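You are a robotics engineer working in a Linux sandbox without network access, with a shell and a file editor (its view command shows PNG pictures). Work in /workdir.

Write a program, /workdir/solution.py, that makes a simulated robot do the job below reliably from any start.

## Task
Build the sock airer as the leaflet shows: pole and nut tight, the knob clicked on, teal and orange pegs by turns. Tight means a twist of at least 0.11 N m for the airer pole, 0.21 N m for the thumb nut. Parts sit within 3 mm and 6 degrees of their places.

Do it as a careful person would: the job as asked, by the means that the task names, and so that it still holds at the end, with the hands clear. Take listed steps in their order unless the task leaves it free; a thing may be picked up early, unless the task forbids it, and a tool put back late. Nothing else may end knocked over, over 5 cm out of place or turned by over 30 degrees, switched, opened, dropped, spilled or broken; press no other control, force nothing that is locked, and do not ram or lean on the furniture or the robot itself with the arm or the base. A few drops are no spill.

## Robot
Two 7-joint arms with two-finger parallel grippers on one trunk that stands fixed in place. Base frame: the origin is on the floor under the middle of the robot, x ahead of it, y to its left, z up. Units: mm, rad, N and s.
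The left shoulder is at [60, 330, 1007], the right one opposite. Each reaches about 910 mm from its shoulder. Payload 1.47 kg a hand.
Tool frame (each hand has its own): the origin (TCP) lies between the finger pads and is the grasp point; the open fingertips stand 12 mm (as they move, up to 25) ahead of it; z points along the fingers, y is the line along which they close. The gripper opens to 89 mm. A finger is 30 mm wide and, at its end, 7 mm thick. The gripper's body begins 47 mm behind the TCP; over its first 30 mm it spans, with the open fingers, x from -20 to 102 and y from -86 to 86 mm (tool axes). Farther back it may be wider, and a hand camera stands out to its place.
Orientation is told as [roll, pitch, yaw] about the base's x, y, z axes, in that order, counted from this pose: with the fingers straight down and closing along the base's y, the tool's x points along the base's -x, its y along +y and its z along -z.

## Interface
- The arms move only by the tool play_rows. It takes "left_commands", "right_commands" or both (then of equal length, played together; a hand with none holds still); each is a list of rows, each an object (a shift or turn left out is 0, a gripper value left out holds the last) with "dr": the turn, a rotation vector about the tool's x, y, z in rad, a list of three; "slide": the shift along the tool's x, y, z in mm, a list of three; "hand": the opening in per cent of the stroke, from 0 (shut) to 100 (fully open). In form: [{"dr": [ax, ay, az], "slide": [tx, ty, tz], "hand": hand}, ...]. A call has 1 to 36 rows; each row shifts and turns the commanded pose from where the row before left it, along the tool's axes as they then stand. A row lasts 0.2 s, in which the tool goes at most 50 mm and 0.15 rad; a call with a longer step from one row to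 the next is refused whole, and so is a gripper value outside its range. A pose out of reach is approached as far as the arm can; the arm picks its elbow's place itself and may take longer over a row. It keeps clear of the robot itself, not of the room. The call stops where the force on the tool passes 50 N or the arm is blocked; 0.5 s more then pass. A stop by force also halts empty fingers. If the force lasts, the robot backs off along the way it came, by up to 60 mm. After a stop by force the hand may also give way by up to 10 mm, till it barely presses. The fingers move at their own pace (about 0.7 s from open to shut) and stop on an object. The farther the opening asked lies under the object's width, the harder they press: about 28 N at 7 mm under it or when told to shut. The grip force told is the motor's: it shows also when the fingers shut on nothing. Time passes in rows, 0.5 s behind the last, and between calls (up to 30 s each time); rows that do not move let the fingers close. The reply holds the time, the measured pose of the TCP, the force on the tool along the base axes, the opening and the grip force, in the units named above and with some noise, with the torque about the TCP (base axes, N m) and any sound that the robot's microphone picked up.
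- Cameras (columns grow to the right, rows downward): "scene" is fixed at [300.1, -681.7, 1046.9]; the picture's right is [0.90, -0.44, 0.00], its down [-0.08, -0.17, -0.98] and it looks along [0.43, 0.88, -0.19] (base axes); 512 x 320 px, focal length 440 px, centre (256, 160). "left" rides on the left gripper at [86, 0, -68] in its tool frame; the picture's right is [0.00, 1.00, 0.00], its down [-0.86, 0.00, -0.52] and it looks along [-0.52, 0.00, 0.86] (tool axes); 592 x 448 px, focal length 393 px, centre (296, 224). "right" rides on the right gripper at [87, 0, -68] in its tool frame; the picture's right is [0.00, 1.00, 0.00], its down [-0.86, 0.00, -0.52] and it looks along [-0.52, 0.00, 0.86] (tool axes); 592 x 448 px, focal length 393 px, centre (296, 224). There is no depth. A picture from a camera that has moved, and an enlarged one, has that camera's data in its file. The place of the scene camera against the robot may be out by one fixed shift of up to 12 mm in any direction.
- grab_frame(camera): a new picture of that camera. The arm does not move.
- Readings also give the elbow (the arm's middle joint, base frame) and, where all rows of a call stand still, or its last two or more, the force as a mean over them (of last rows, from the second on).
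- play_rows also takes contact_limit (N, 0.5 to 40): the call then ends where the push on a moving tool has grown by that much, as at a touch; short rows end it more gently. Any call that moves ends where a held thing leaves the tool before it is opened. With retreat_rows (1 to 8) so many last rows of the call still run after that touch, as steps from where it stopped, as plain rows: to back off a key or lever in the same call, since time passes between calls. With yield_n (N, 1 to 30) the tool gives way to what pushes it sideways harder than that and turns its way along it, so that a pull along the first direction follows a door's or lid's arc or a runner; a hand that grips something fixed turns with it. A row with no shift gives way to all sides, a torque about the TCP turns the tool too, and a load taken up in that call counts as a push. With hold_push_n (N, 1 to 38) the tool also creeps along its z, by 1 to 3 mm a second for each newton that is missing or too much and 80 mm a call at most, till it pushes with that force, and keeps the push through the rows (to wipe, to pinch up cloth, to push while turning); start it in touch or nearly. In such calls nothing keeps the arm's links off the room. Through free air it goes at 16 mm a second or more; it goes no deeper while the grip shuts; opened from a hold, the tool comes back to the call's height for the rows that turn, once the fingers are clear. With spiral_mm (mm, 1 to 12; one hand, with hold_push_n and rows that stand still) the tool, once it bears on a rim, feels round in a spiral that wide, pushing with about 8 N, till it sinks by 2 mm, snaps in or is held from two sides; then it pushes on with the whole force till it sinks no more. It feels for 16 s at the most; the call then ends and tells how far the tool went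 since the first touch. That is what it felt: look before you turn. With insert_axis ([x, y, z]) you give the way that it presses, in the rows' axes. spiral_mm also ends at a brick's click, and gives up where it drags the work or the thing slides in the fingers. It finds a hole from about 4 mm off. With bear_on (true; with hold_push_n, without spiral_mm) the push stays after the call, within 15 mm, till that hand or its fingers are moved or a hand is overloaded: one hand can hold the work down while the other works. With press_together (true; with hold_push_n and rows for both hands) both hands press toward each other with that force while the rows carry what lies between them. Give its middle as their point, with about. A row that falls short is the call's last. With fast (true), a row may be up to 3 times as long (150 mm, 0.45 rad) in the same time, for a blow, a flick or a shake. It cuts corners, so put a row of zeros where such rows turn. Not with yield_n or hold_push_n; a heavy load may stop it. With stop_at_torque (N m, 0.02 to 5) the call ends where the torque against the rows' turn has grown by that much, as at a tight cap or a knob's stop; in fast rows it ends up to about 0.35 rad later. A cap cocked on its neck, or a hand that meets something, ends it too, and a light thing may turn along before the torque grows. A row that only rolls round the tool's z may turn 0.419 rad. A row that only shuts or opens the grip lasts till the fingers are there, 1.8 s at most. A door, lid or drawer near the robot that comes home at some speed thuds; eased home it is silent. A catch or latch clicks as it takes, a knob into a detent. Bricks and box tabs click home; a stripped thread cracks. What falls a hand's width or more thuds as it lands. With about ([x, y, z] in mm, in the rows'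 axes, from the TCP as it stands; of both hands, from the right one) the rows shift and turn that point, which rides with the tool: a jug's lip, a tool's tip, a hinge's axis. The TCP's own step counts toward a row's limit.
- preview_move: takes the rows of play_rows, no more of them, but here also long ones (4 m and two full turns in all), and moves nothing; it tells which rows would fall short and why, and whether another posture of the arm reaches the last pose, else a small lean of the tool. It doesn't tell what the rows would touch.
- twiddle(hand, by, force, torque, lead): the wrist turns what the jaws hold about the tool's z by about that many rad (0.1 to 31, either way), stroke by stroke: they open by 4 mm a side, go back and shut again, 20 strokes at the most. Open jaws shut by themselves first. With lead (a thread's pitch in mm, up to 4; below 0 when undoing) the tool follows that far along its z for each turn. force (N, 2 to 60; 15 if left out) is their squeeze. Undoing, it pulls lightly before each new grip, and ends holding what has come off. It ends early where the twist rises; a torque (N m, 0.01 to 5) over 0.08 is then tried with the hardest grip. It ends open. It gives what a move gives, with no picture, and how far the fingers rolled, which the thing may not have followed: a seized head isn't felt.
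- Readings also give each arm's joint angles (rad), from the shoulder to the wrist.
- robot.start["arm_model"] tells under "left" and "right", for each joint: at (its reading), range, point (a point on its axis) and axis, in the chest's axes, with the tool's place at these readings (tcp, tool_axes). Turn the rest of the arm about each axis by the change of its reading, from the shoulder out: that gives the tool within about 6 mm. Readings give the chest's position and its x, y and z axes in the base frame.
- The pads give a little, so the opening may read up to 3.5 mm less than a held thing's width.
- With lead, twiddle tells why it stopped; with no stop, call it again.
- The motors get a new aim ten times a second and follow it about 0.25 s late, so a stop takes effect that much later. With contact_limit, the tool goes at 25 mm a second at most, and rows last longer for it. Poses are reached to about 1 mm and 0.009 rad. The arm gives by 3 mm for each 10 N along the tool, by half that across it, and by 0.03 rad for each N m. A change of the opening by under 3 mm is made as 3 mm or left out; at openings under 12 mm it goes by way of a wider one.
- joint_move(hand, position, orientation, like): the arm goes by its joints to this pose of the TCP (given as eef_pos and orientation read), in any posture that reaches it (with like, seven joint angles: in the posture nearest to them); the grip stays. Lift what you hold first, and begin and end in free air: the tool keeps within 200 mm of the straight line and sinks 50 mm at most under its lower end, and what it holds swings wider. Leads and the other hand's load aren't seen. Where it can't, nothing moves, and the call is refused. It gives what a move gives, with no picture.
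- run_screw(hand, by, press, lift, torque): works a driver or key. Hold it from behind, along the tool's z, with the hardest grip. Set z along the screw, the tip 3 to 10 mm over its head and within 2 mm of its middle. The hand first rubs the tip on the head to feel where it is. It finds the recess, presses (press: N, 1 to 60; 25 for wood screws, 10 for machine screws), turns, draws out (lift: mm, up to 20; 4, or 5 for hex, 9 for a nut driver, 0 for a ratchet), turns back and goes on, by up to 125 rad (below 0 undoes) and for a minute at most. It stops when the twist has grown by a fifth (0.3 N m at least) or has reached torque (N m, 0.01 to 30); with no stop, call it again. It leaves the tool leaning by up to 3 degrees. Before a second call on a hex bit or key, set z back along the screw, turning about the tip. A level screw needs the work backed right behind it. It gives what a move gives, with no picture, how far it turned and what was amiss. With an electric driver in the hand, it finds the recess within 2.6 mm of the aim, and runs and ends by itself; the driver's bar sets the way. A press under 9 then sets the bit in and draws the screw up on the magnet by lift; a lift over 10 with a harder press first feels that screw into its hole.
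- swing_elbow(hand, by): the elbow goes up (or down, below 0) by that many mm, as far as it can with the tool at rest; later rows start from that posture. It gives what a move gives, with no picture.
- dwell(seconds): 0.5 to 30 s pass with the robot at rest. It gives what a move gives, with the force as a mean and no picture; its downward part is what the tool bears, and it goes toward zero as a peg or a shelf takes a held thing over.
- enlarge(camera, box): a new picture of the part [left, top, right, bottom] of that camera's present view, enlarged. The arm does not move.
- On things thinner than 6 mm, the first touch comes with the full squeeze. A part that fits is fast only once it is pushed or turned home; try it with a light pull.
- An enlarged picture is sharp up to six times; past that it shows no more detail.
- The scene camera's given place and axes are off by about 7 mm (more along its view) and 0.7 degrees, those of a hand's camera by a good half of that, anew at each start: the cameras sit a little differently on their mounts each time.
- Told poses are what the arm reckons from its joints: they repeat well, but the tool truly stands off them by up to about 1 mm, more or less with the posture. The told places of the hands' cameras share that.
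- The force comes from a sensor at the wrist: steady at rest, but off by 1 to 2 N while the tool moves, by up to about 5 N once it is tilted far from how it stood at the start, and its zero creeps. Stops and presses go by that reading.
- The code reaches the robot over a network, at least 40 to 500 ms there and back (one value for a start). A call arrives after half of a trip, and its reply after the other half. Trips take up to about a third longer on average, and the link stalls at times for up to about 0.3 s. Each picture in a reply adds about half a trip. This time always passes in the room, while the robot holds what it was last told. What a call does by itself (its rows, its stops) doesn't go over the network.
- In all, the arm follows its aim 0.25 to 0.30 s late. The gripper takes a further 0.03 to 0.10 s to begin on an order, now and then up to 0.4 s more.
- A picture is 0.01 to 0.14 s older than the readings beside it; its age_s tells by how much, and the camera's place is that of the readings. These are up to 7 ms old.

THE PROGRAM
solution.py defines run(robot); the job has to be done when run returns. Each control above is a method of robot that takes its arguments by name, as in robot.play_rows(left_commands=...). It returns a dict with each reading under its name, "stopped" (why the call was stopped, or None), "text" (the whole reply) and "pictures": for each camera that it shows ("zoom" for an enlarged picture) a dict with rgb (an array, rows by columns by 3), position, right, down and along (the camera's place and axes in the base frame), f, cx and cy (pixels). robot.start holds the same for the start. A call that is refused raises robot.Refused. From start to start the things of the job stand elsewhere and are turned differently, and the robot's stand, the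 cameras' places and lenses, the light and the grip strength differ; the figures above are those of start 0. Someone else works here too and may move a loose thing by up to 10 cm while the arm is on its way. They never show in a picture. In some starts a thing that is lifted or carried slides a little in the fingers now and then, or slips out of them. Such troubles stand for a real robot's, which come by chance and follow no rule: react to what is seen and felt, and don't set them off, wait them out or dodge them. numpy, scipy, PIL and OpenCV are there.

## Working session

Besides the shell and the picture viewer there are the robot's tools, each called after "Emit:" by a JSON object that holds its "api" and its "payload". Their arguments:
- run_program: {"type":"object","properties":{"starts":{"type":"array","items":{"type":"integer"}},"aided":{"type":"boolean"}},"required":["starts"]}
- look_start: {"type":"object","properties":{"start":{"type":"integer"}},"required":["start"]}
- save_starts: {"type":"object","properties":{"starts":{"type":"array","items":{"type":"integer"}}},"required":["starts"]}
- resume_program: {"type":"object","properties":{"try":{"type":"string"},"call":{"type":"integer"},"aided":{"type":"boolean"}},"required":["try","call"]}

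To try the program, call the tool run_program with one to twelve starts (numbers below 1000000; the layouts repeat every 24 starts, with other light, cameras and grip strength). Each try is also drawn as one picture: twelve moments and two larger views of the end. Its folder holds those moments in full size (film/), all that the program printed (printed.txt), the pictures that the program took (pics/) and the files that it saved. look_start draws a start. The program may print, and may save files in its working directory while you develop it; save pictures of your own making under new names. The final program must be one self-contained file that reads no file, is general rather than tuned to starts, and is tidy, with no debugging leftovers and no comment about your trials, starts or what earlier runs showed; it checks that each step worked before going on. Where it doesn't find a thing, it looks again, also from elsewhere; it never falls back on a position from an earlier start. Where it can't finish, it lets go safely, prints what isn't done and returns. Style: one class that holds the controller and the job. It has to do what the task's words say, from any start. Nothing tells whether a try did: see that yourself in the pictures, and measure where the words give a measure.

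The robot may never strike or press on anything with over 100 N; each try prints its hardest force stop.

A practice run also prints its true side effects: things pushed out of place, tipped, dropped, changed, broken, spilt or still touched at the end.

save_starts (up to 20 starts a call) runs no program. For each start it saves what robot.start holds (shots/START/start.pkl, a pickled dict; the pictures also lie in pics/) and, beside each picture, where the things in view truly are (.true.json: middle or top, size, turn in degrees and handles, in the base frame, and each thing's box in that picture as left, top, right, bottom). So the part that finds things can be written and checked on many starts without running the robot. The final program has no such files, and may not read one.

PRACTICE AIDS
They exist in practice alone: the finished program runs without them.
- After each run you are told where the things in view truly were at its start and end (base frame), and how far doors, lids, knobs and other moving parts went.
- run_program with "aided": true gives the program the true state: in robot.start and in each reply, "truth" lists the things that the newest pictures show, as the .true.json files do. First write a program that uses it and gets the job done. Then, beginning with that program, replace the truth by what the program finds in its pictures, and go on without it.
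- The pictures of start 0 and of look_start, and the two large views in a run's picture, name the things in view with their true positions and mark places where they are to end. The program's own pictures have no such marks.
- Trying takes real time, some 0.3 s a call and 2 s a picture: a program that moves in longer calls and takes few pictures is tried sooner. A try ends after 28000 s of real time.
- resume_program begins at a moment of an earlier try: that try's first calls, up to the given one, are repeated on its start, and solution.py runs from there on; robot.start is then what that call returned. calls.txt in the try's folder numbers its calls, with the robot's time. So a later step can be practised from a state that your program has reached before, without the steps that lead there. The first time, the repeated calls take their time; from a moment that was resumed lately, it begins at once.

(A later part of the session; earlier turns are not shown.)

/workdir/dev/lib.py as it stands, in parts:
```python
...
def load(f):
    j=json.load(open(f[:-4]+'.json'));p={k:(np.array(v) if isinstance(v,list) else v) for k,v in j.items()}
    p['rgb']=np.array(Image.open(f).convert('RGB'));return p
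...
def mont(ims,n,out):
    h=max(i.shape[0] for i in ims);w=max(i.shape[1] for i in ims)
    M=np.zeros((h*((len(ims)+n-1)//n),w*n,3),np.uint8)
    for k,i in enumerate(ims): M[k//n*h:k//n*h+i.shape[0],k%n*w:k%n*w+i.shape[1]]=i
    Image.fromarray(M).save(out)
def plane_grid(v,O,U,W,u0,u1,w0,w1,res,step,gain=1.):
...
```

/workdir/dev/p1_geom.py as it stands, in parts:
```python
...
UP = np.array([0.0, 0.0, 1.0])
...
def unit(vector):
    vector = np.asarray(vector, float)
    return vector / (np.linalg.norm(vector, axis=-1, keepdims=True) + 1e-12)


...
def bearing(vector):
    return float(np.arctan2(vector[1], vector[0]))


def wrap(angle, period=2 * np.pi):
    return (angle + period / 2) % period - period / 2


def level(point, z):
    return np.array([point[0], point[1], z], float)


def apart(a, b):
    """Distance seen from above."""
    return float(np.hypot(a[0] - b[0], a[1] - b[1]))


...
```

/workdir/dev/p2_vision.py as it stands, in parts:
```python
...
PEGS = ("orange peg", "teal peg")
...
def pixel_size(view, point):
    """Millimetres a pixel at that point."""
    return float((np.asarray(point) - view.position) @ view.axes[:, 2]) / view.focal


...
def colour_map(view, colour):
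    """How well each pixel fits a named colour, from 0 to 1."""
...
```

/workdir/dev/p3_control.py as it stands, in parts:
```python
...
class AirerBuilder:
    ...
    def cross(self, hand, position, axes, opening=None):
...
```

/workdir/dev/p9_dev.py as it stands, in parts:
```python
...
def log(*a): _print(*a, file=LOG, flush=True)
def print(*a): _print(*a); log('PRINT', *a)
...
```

View /tmp/a.png

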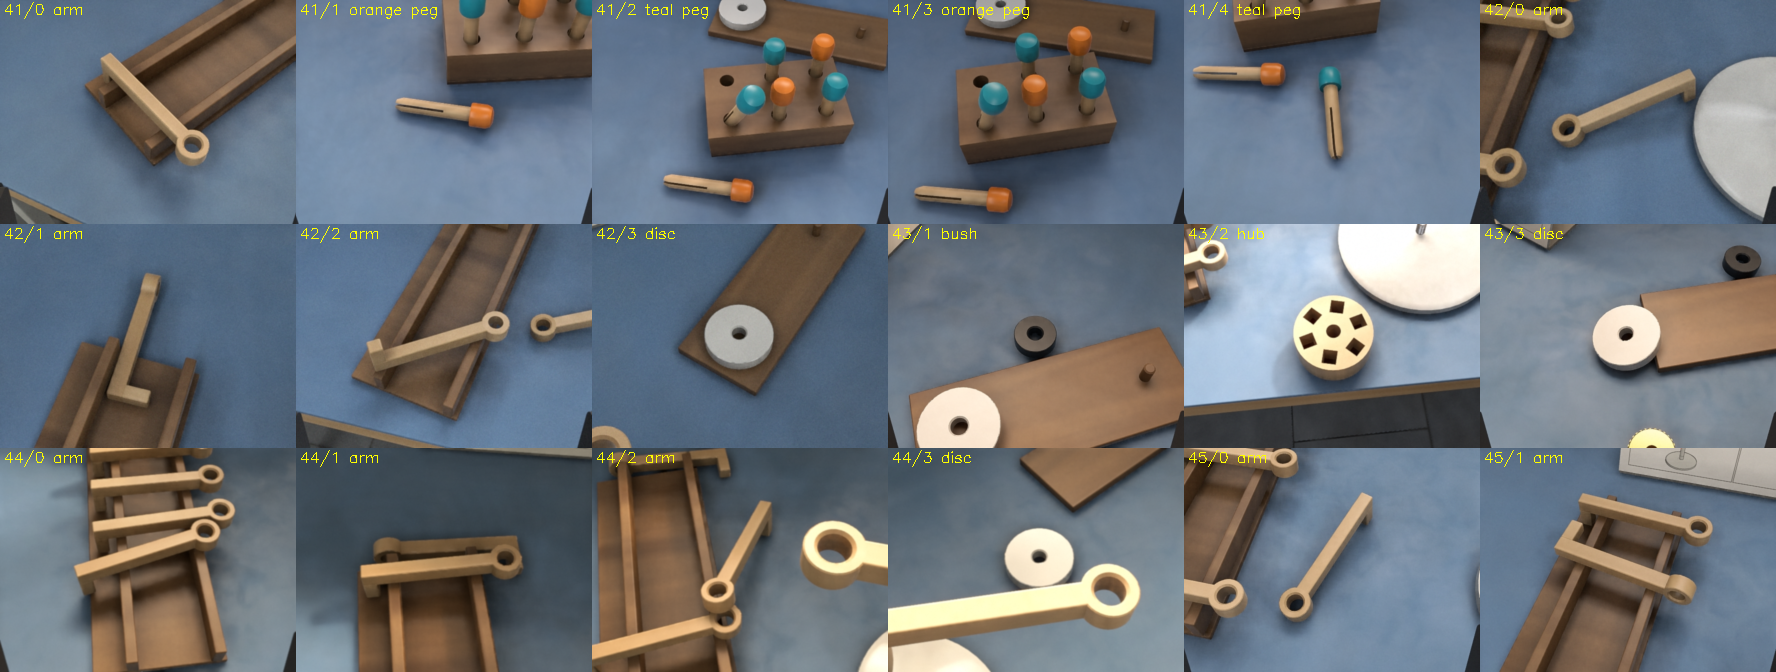

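View /tmp/b.png

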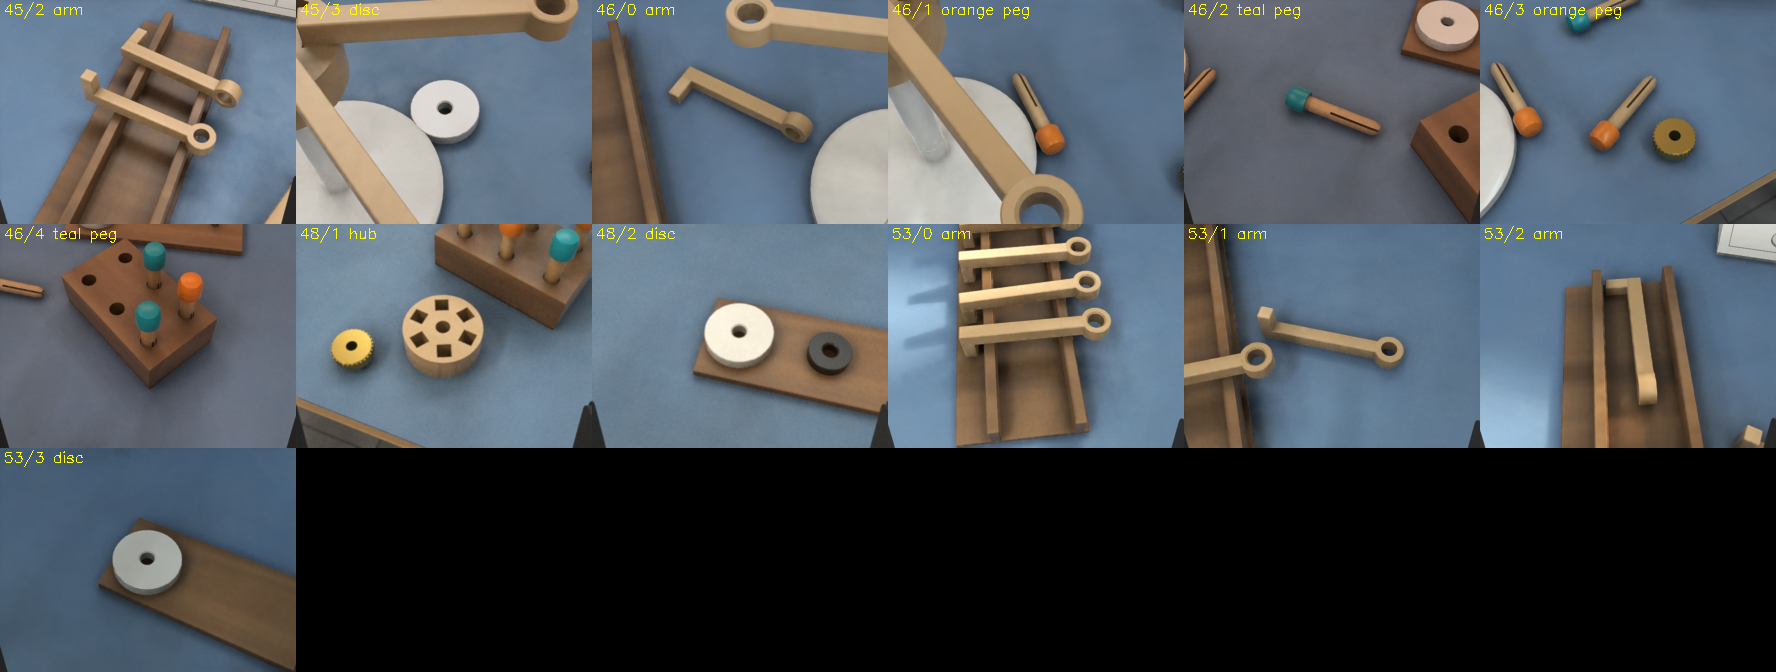

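```bash
cd /workdir; python3 -c "
import json,glob
seen={}
for f in glob.glob('/workdir/shots/3/pics/*.true.json'):
    for t in json.load(open(f))['things']: seen.setdefault(t['name'],t)
for t in seen.values(): print({k:v for k,v in t.items() if k!='box'})"
cat > /tmp/v2.py <<'E'
exec(open('/workdir/dev/lib.py').read())
ims=[]
for f in ['runs/031_start43/case_5.pkl','runs/031_start48/case_4.pkl']:
    c=pickle.load(open(f,'rb'))
    ims+=[cv2.resize(v.image,(444,336),interpolation=cv2.INTER_AREA) for v in c['far']]
mont(ims,4,'/tmp/a.png')
E
python3 /tmp/v2.py
```

```text
{'name': 'airer foot', 'centre': [718.0, 206.0, 756.0], 'size': [140.0, 136.0, 32.0], 'yaw': -59.0, 'tilt': 0, 'foot_top_z': [740.0, 772.0]}
{'name': 'bearing bush', 'centre': [825.0, -120.0, 753.0], 'size': [32.0, 32.0, 10.0], 'yaw': -95.0, 'tilt': 0, 'foot_top_z': [748.0, 758.0]}
{'name': 'airer hub', 'centre': [677.0, 36.0, 752.0], 'size': [59.0, 59.0, 24.0], 'yaw': -72.0, 'tilt': 0, 'foot_top_z': [740.0, 764.0]}
{'name': 'airer arm', 'centre': [577.0, 430.0, 762.0], 'size': [111.0, 22.0, 30.0], 'yaw': -98.0, 'tilt': 0, 'foot_top_z': [747.0, 777.0]}
{'name': 'dolly peg', 'centre': [650.0, -104.0, 781.0], 'size': [18.0, 18.0, 75.0], 'yaw': -56.0, 'tilt': 0, 'foot_top_z': [744.0, 819.0]}
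{'name': 'clamp disc', 'centre': [830.0, -55.0, 753.0], 'size': [52.0, 52.0, 10.0], 'yaw': -95.0, 'tilt': 0, 'foot_top_z': [748.0, 758.0]}
```

View /tmp/a.png

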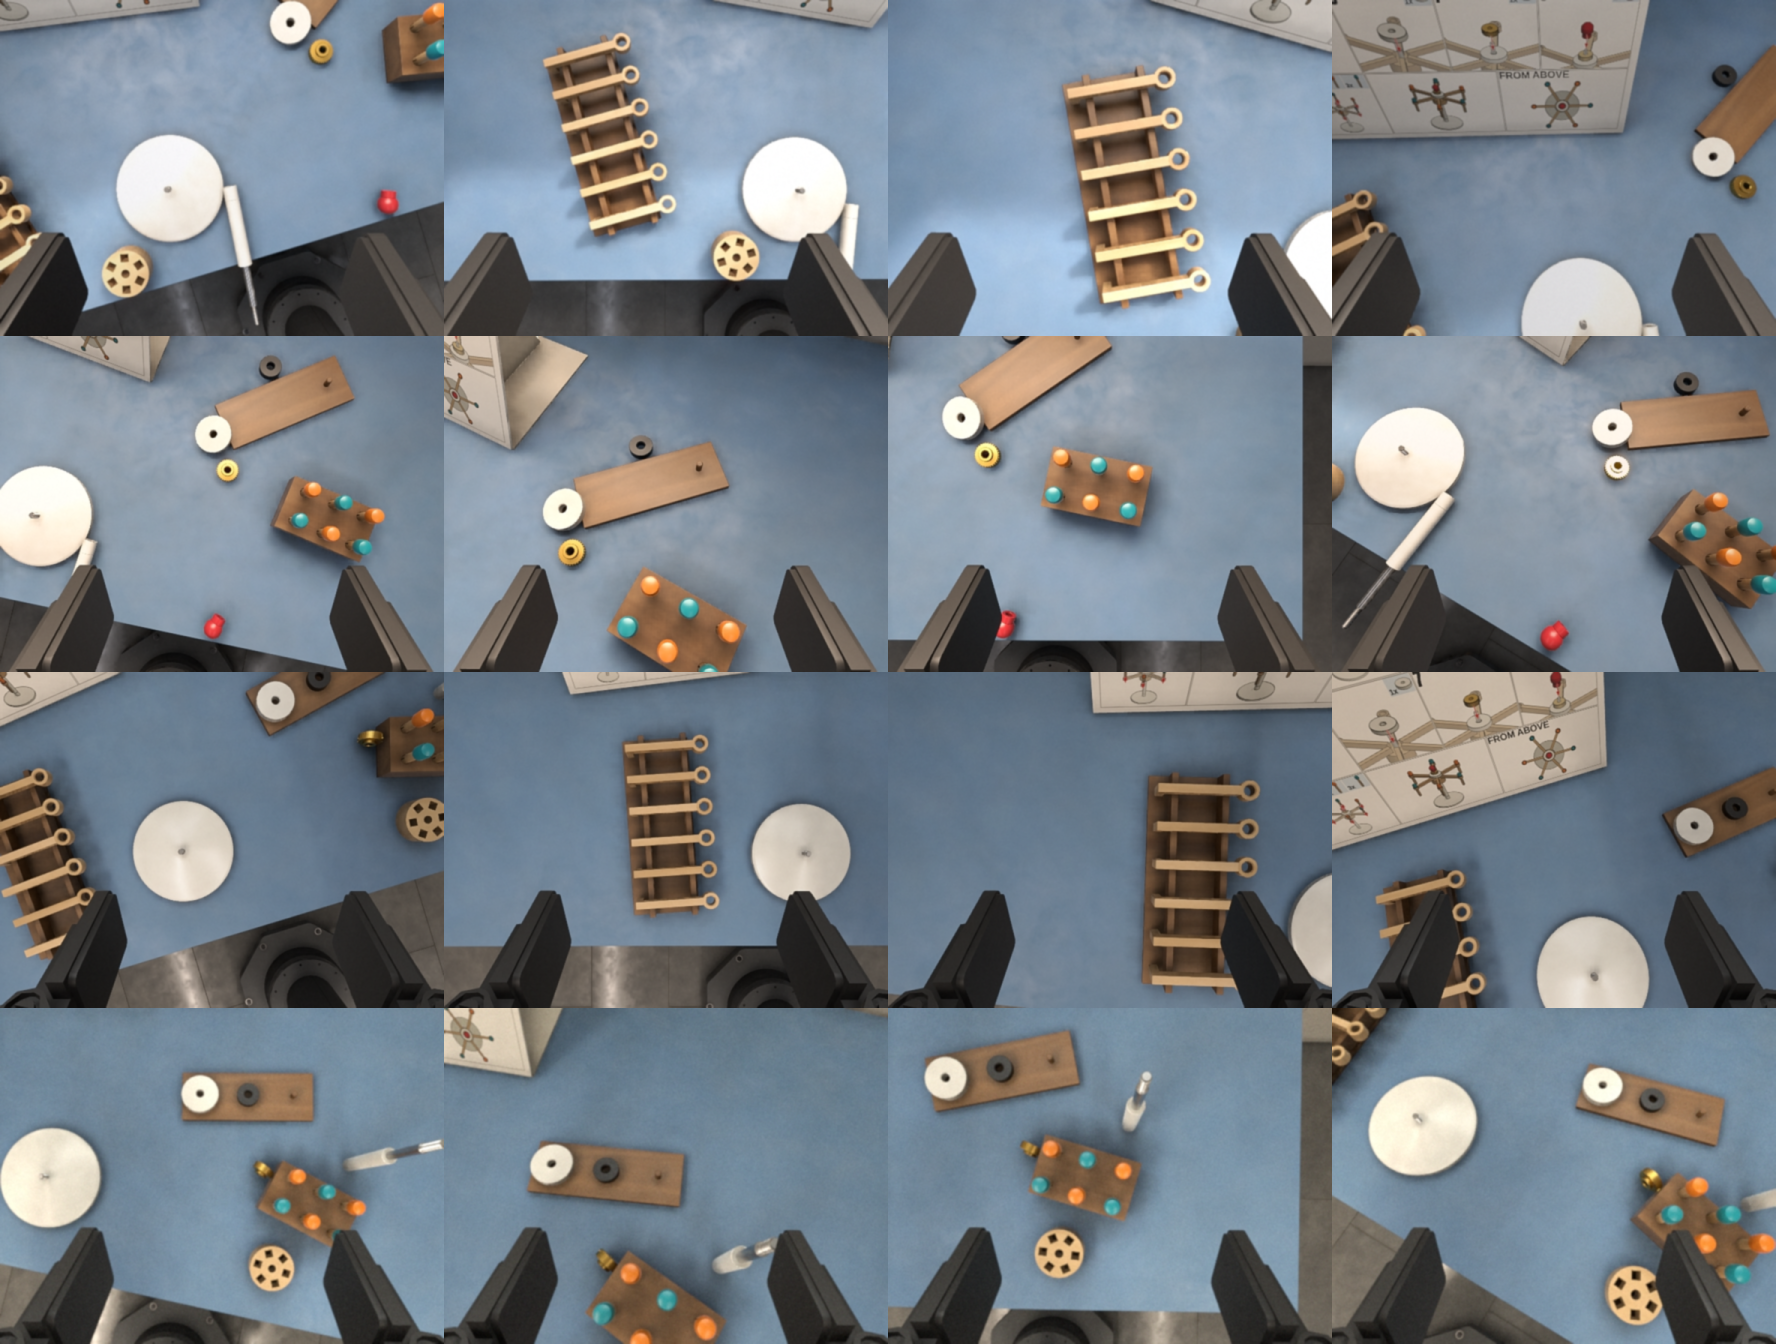

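```bash
cd /workdir; cat > /tmp/v3.py <<'E'
exec(open('/workdir/dev/lib.py').read())
ims=[]
def pale(view,size):
    red=np.log(view.image[...,0]+view.image[...,1]*.5+10)
    k=int(22/size)|1
    base=cv2.morphologyEx(red,cv2.MORPH_OPEN,cv2.getStructuringElement(cv2.MORPH_ELLIPSE,(k,k)))
    return colour_map(view,'wood')*np.clip((red-base-.1)/.5,0,1)
for s,k,i in [(41,0,1),(42,1,2),(42,2,1),(44,1,2),(44,2,1),(45,1,2),(53,2,2),(46,0,1)]:
    c=pickle.load(open(f'runs/031_start{s}/case_{k}.pkl','rb'))
    for v in (c['far'][i],c['near'][0]):
        v.image=v.image.astype(np.float32)
        m=pale(v,pixel_size(v,c['truth']['centre']))
        ims+=[cv2.resize(x,(222*2,168*2),interpolation=cv2.INTER_AREA) for x in (v.image.astype(np.uint8),np.repeat((255*m).astype(np.uint8)[...,None],3,2))]
mont([cv2.resize(i,(296,224),interpolation=cv2.INTER_AREA) for i in ims],8,'/tmp/a.png')
E
python3 /tmp/v3.py
```

```text
(no output)
```

View /tmp/a.png

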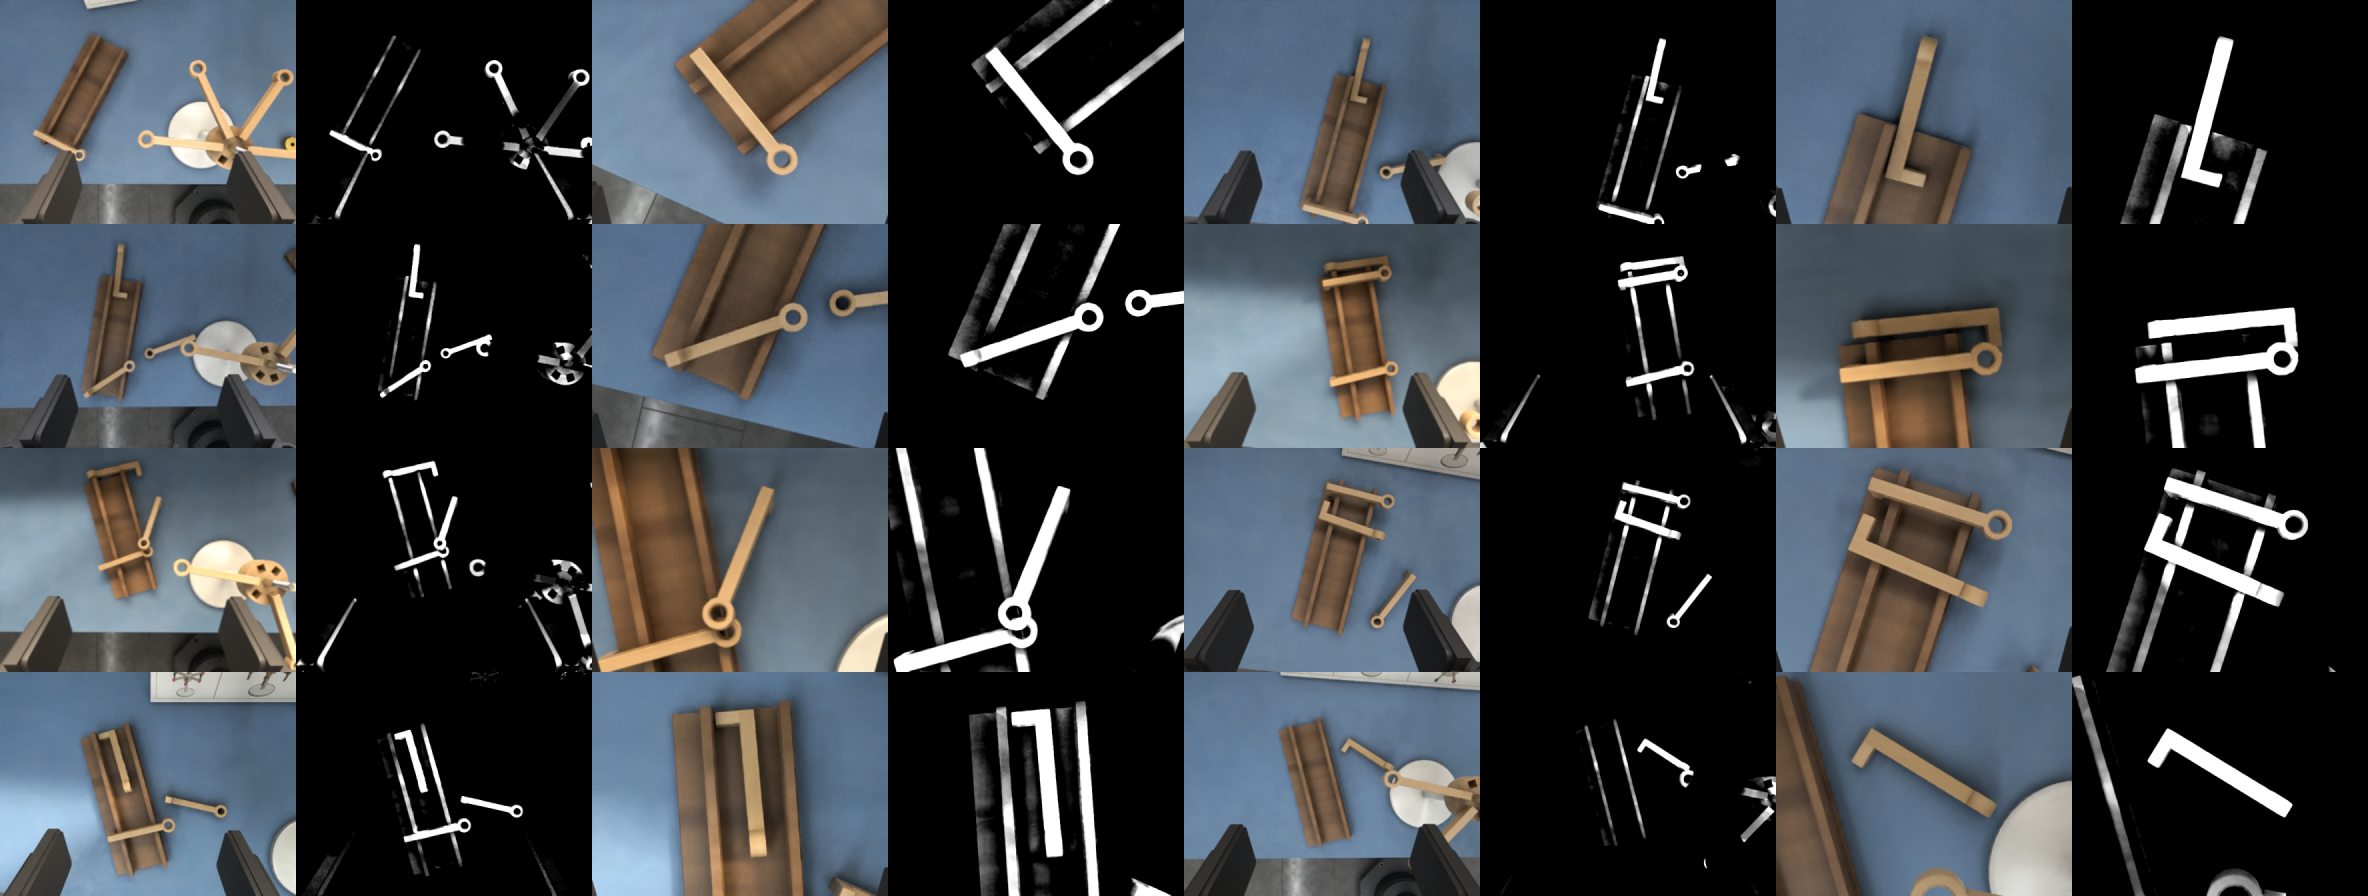

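```bash
cd /workdir; cat > /tmp/v4.py <<'E'
exec(open('/workdir/dev/lib.py').read())
ims=[]
for s,k in [(43,0),(48,0)]:
    c=pickle.load(open(f'runs/031_start{s}/case_{k}.pkl','rb'))
    for v in c['far']: v.image=v.image.astype(np.float32)
    arms=[t for t in c['things'] if t.kind=='arm']
    O=np.mean([a.place for a in arms],0); X=unit(np.mean([a.axes[:,0] for a in arms],0)); Y=np.cross(UP,X)
    print([(np.round([(a.place-O)@X,(a.place-O)@Y,np.degrees(wrap(bearing(a.axes[:,0])-bearing(X)))],1).tolist()) for a in arms])
    v=min(c['far'],key=lambda v:apart(v.position,O+45*X))
    ims.append(plane_grid(v,level(O,765),Y,-X,-150,150,-120,30,.4,10))
    ims.append(plane_grid(v,level(O,746),Y,-X,-150,150,-120,30,.4,10))
    pegs=[t for t in c['things'] if t.kind in PEGS]; O=np.mean([a.place for a in pegs],0)
    n=min(pegs[1:],key=lambda t:apart(t.place,pegs[0].place)); X=unit(n.place-pegs[0].place); Y=np.cross(UP,X)
    print([(np.round([(a.place-O)@X,(a.place-O)@Y],1).tolist()) for a in pegs])
    v=min(c['far'],key=lambda v:apart(v.position,O))
    ims.append(plane_grid(v,level(O,776),X,Y,-150,150,-75,75,.4,10))
    b,d=([t for t in c['things'] if t.kind==k][0].place for k in('bush','disc')); X=unit(b-d); Y=np.cross(UP,X); print(apart(b,d))
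    v=min(c['far'],key=lambda v:apart(v.position,b))
    ims.append(plane_grid(v,level(b,748),X,Y,-150,150,-75,75,.4,10))
mont(ims,2,'/tmp/a.png')
E
python3 /tmp/v4.py
```

```text
[[-0.2, -20.8, 0.0], [-0.4, 21.0, 0.0], [-0.1, -62.5, 0.0], [-0.6, 62.7, 0.0], [0.1, -104.3, 0.0], [1.2, 103.9, 0.0]]
[[-20.3, 0.8], [-20.7, 41.6], [18.6, 0.8], [-19.9, -39.9], [21.3, -41.5], [20.9, 38.1]]
66.03029607687671
[[-0.3, -21.0, 0.0], [1.7, -63.2, 0.0], [-0.3, 21.0, 0.0], [1.7, -105.2, 0.0], [-2.3, 105.2, 0.0], [-0.3, 63.1, 0.0]]
[[-37.9, -21.1], [-40.5, 18.1], [-1.3, 20.7], [38.6, 21.3], [0.0, -21.1], [41.1, -17.9]]
65.5133574166368
```

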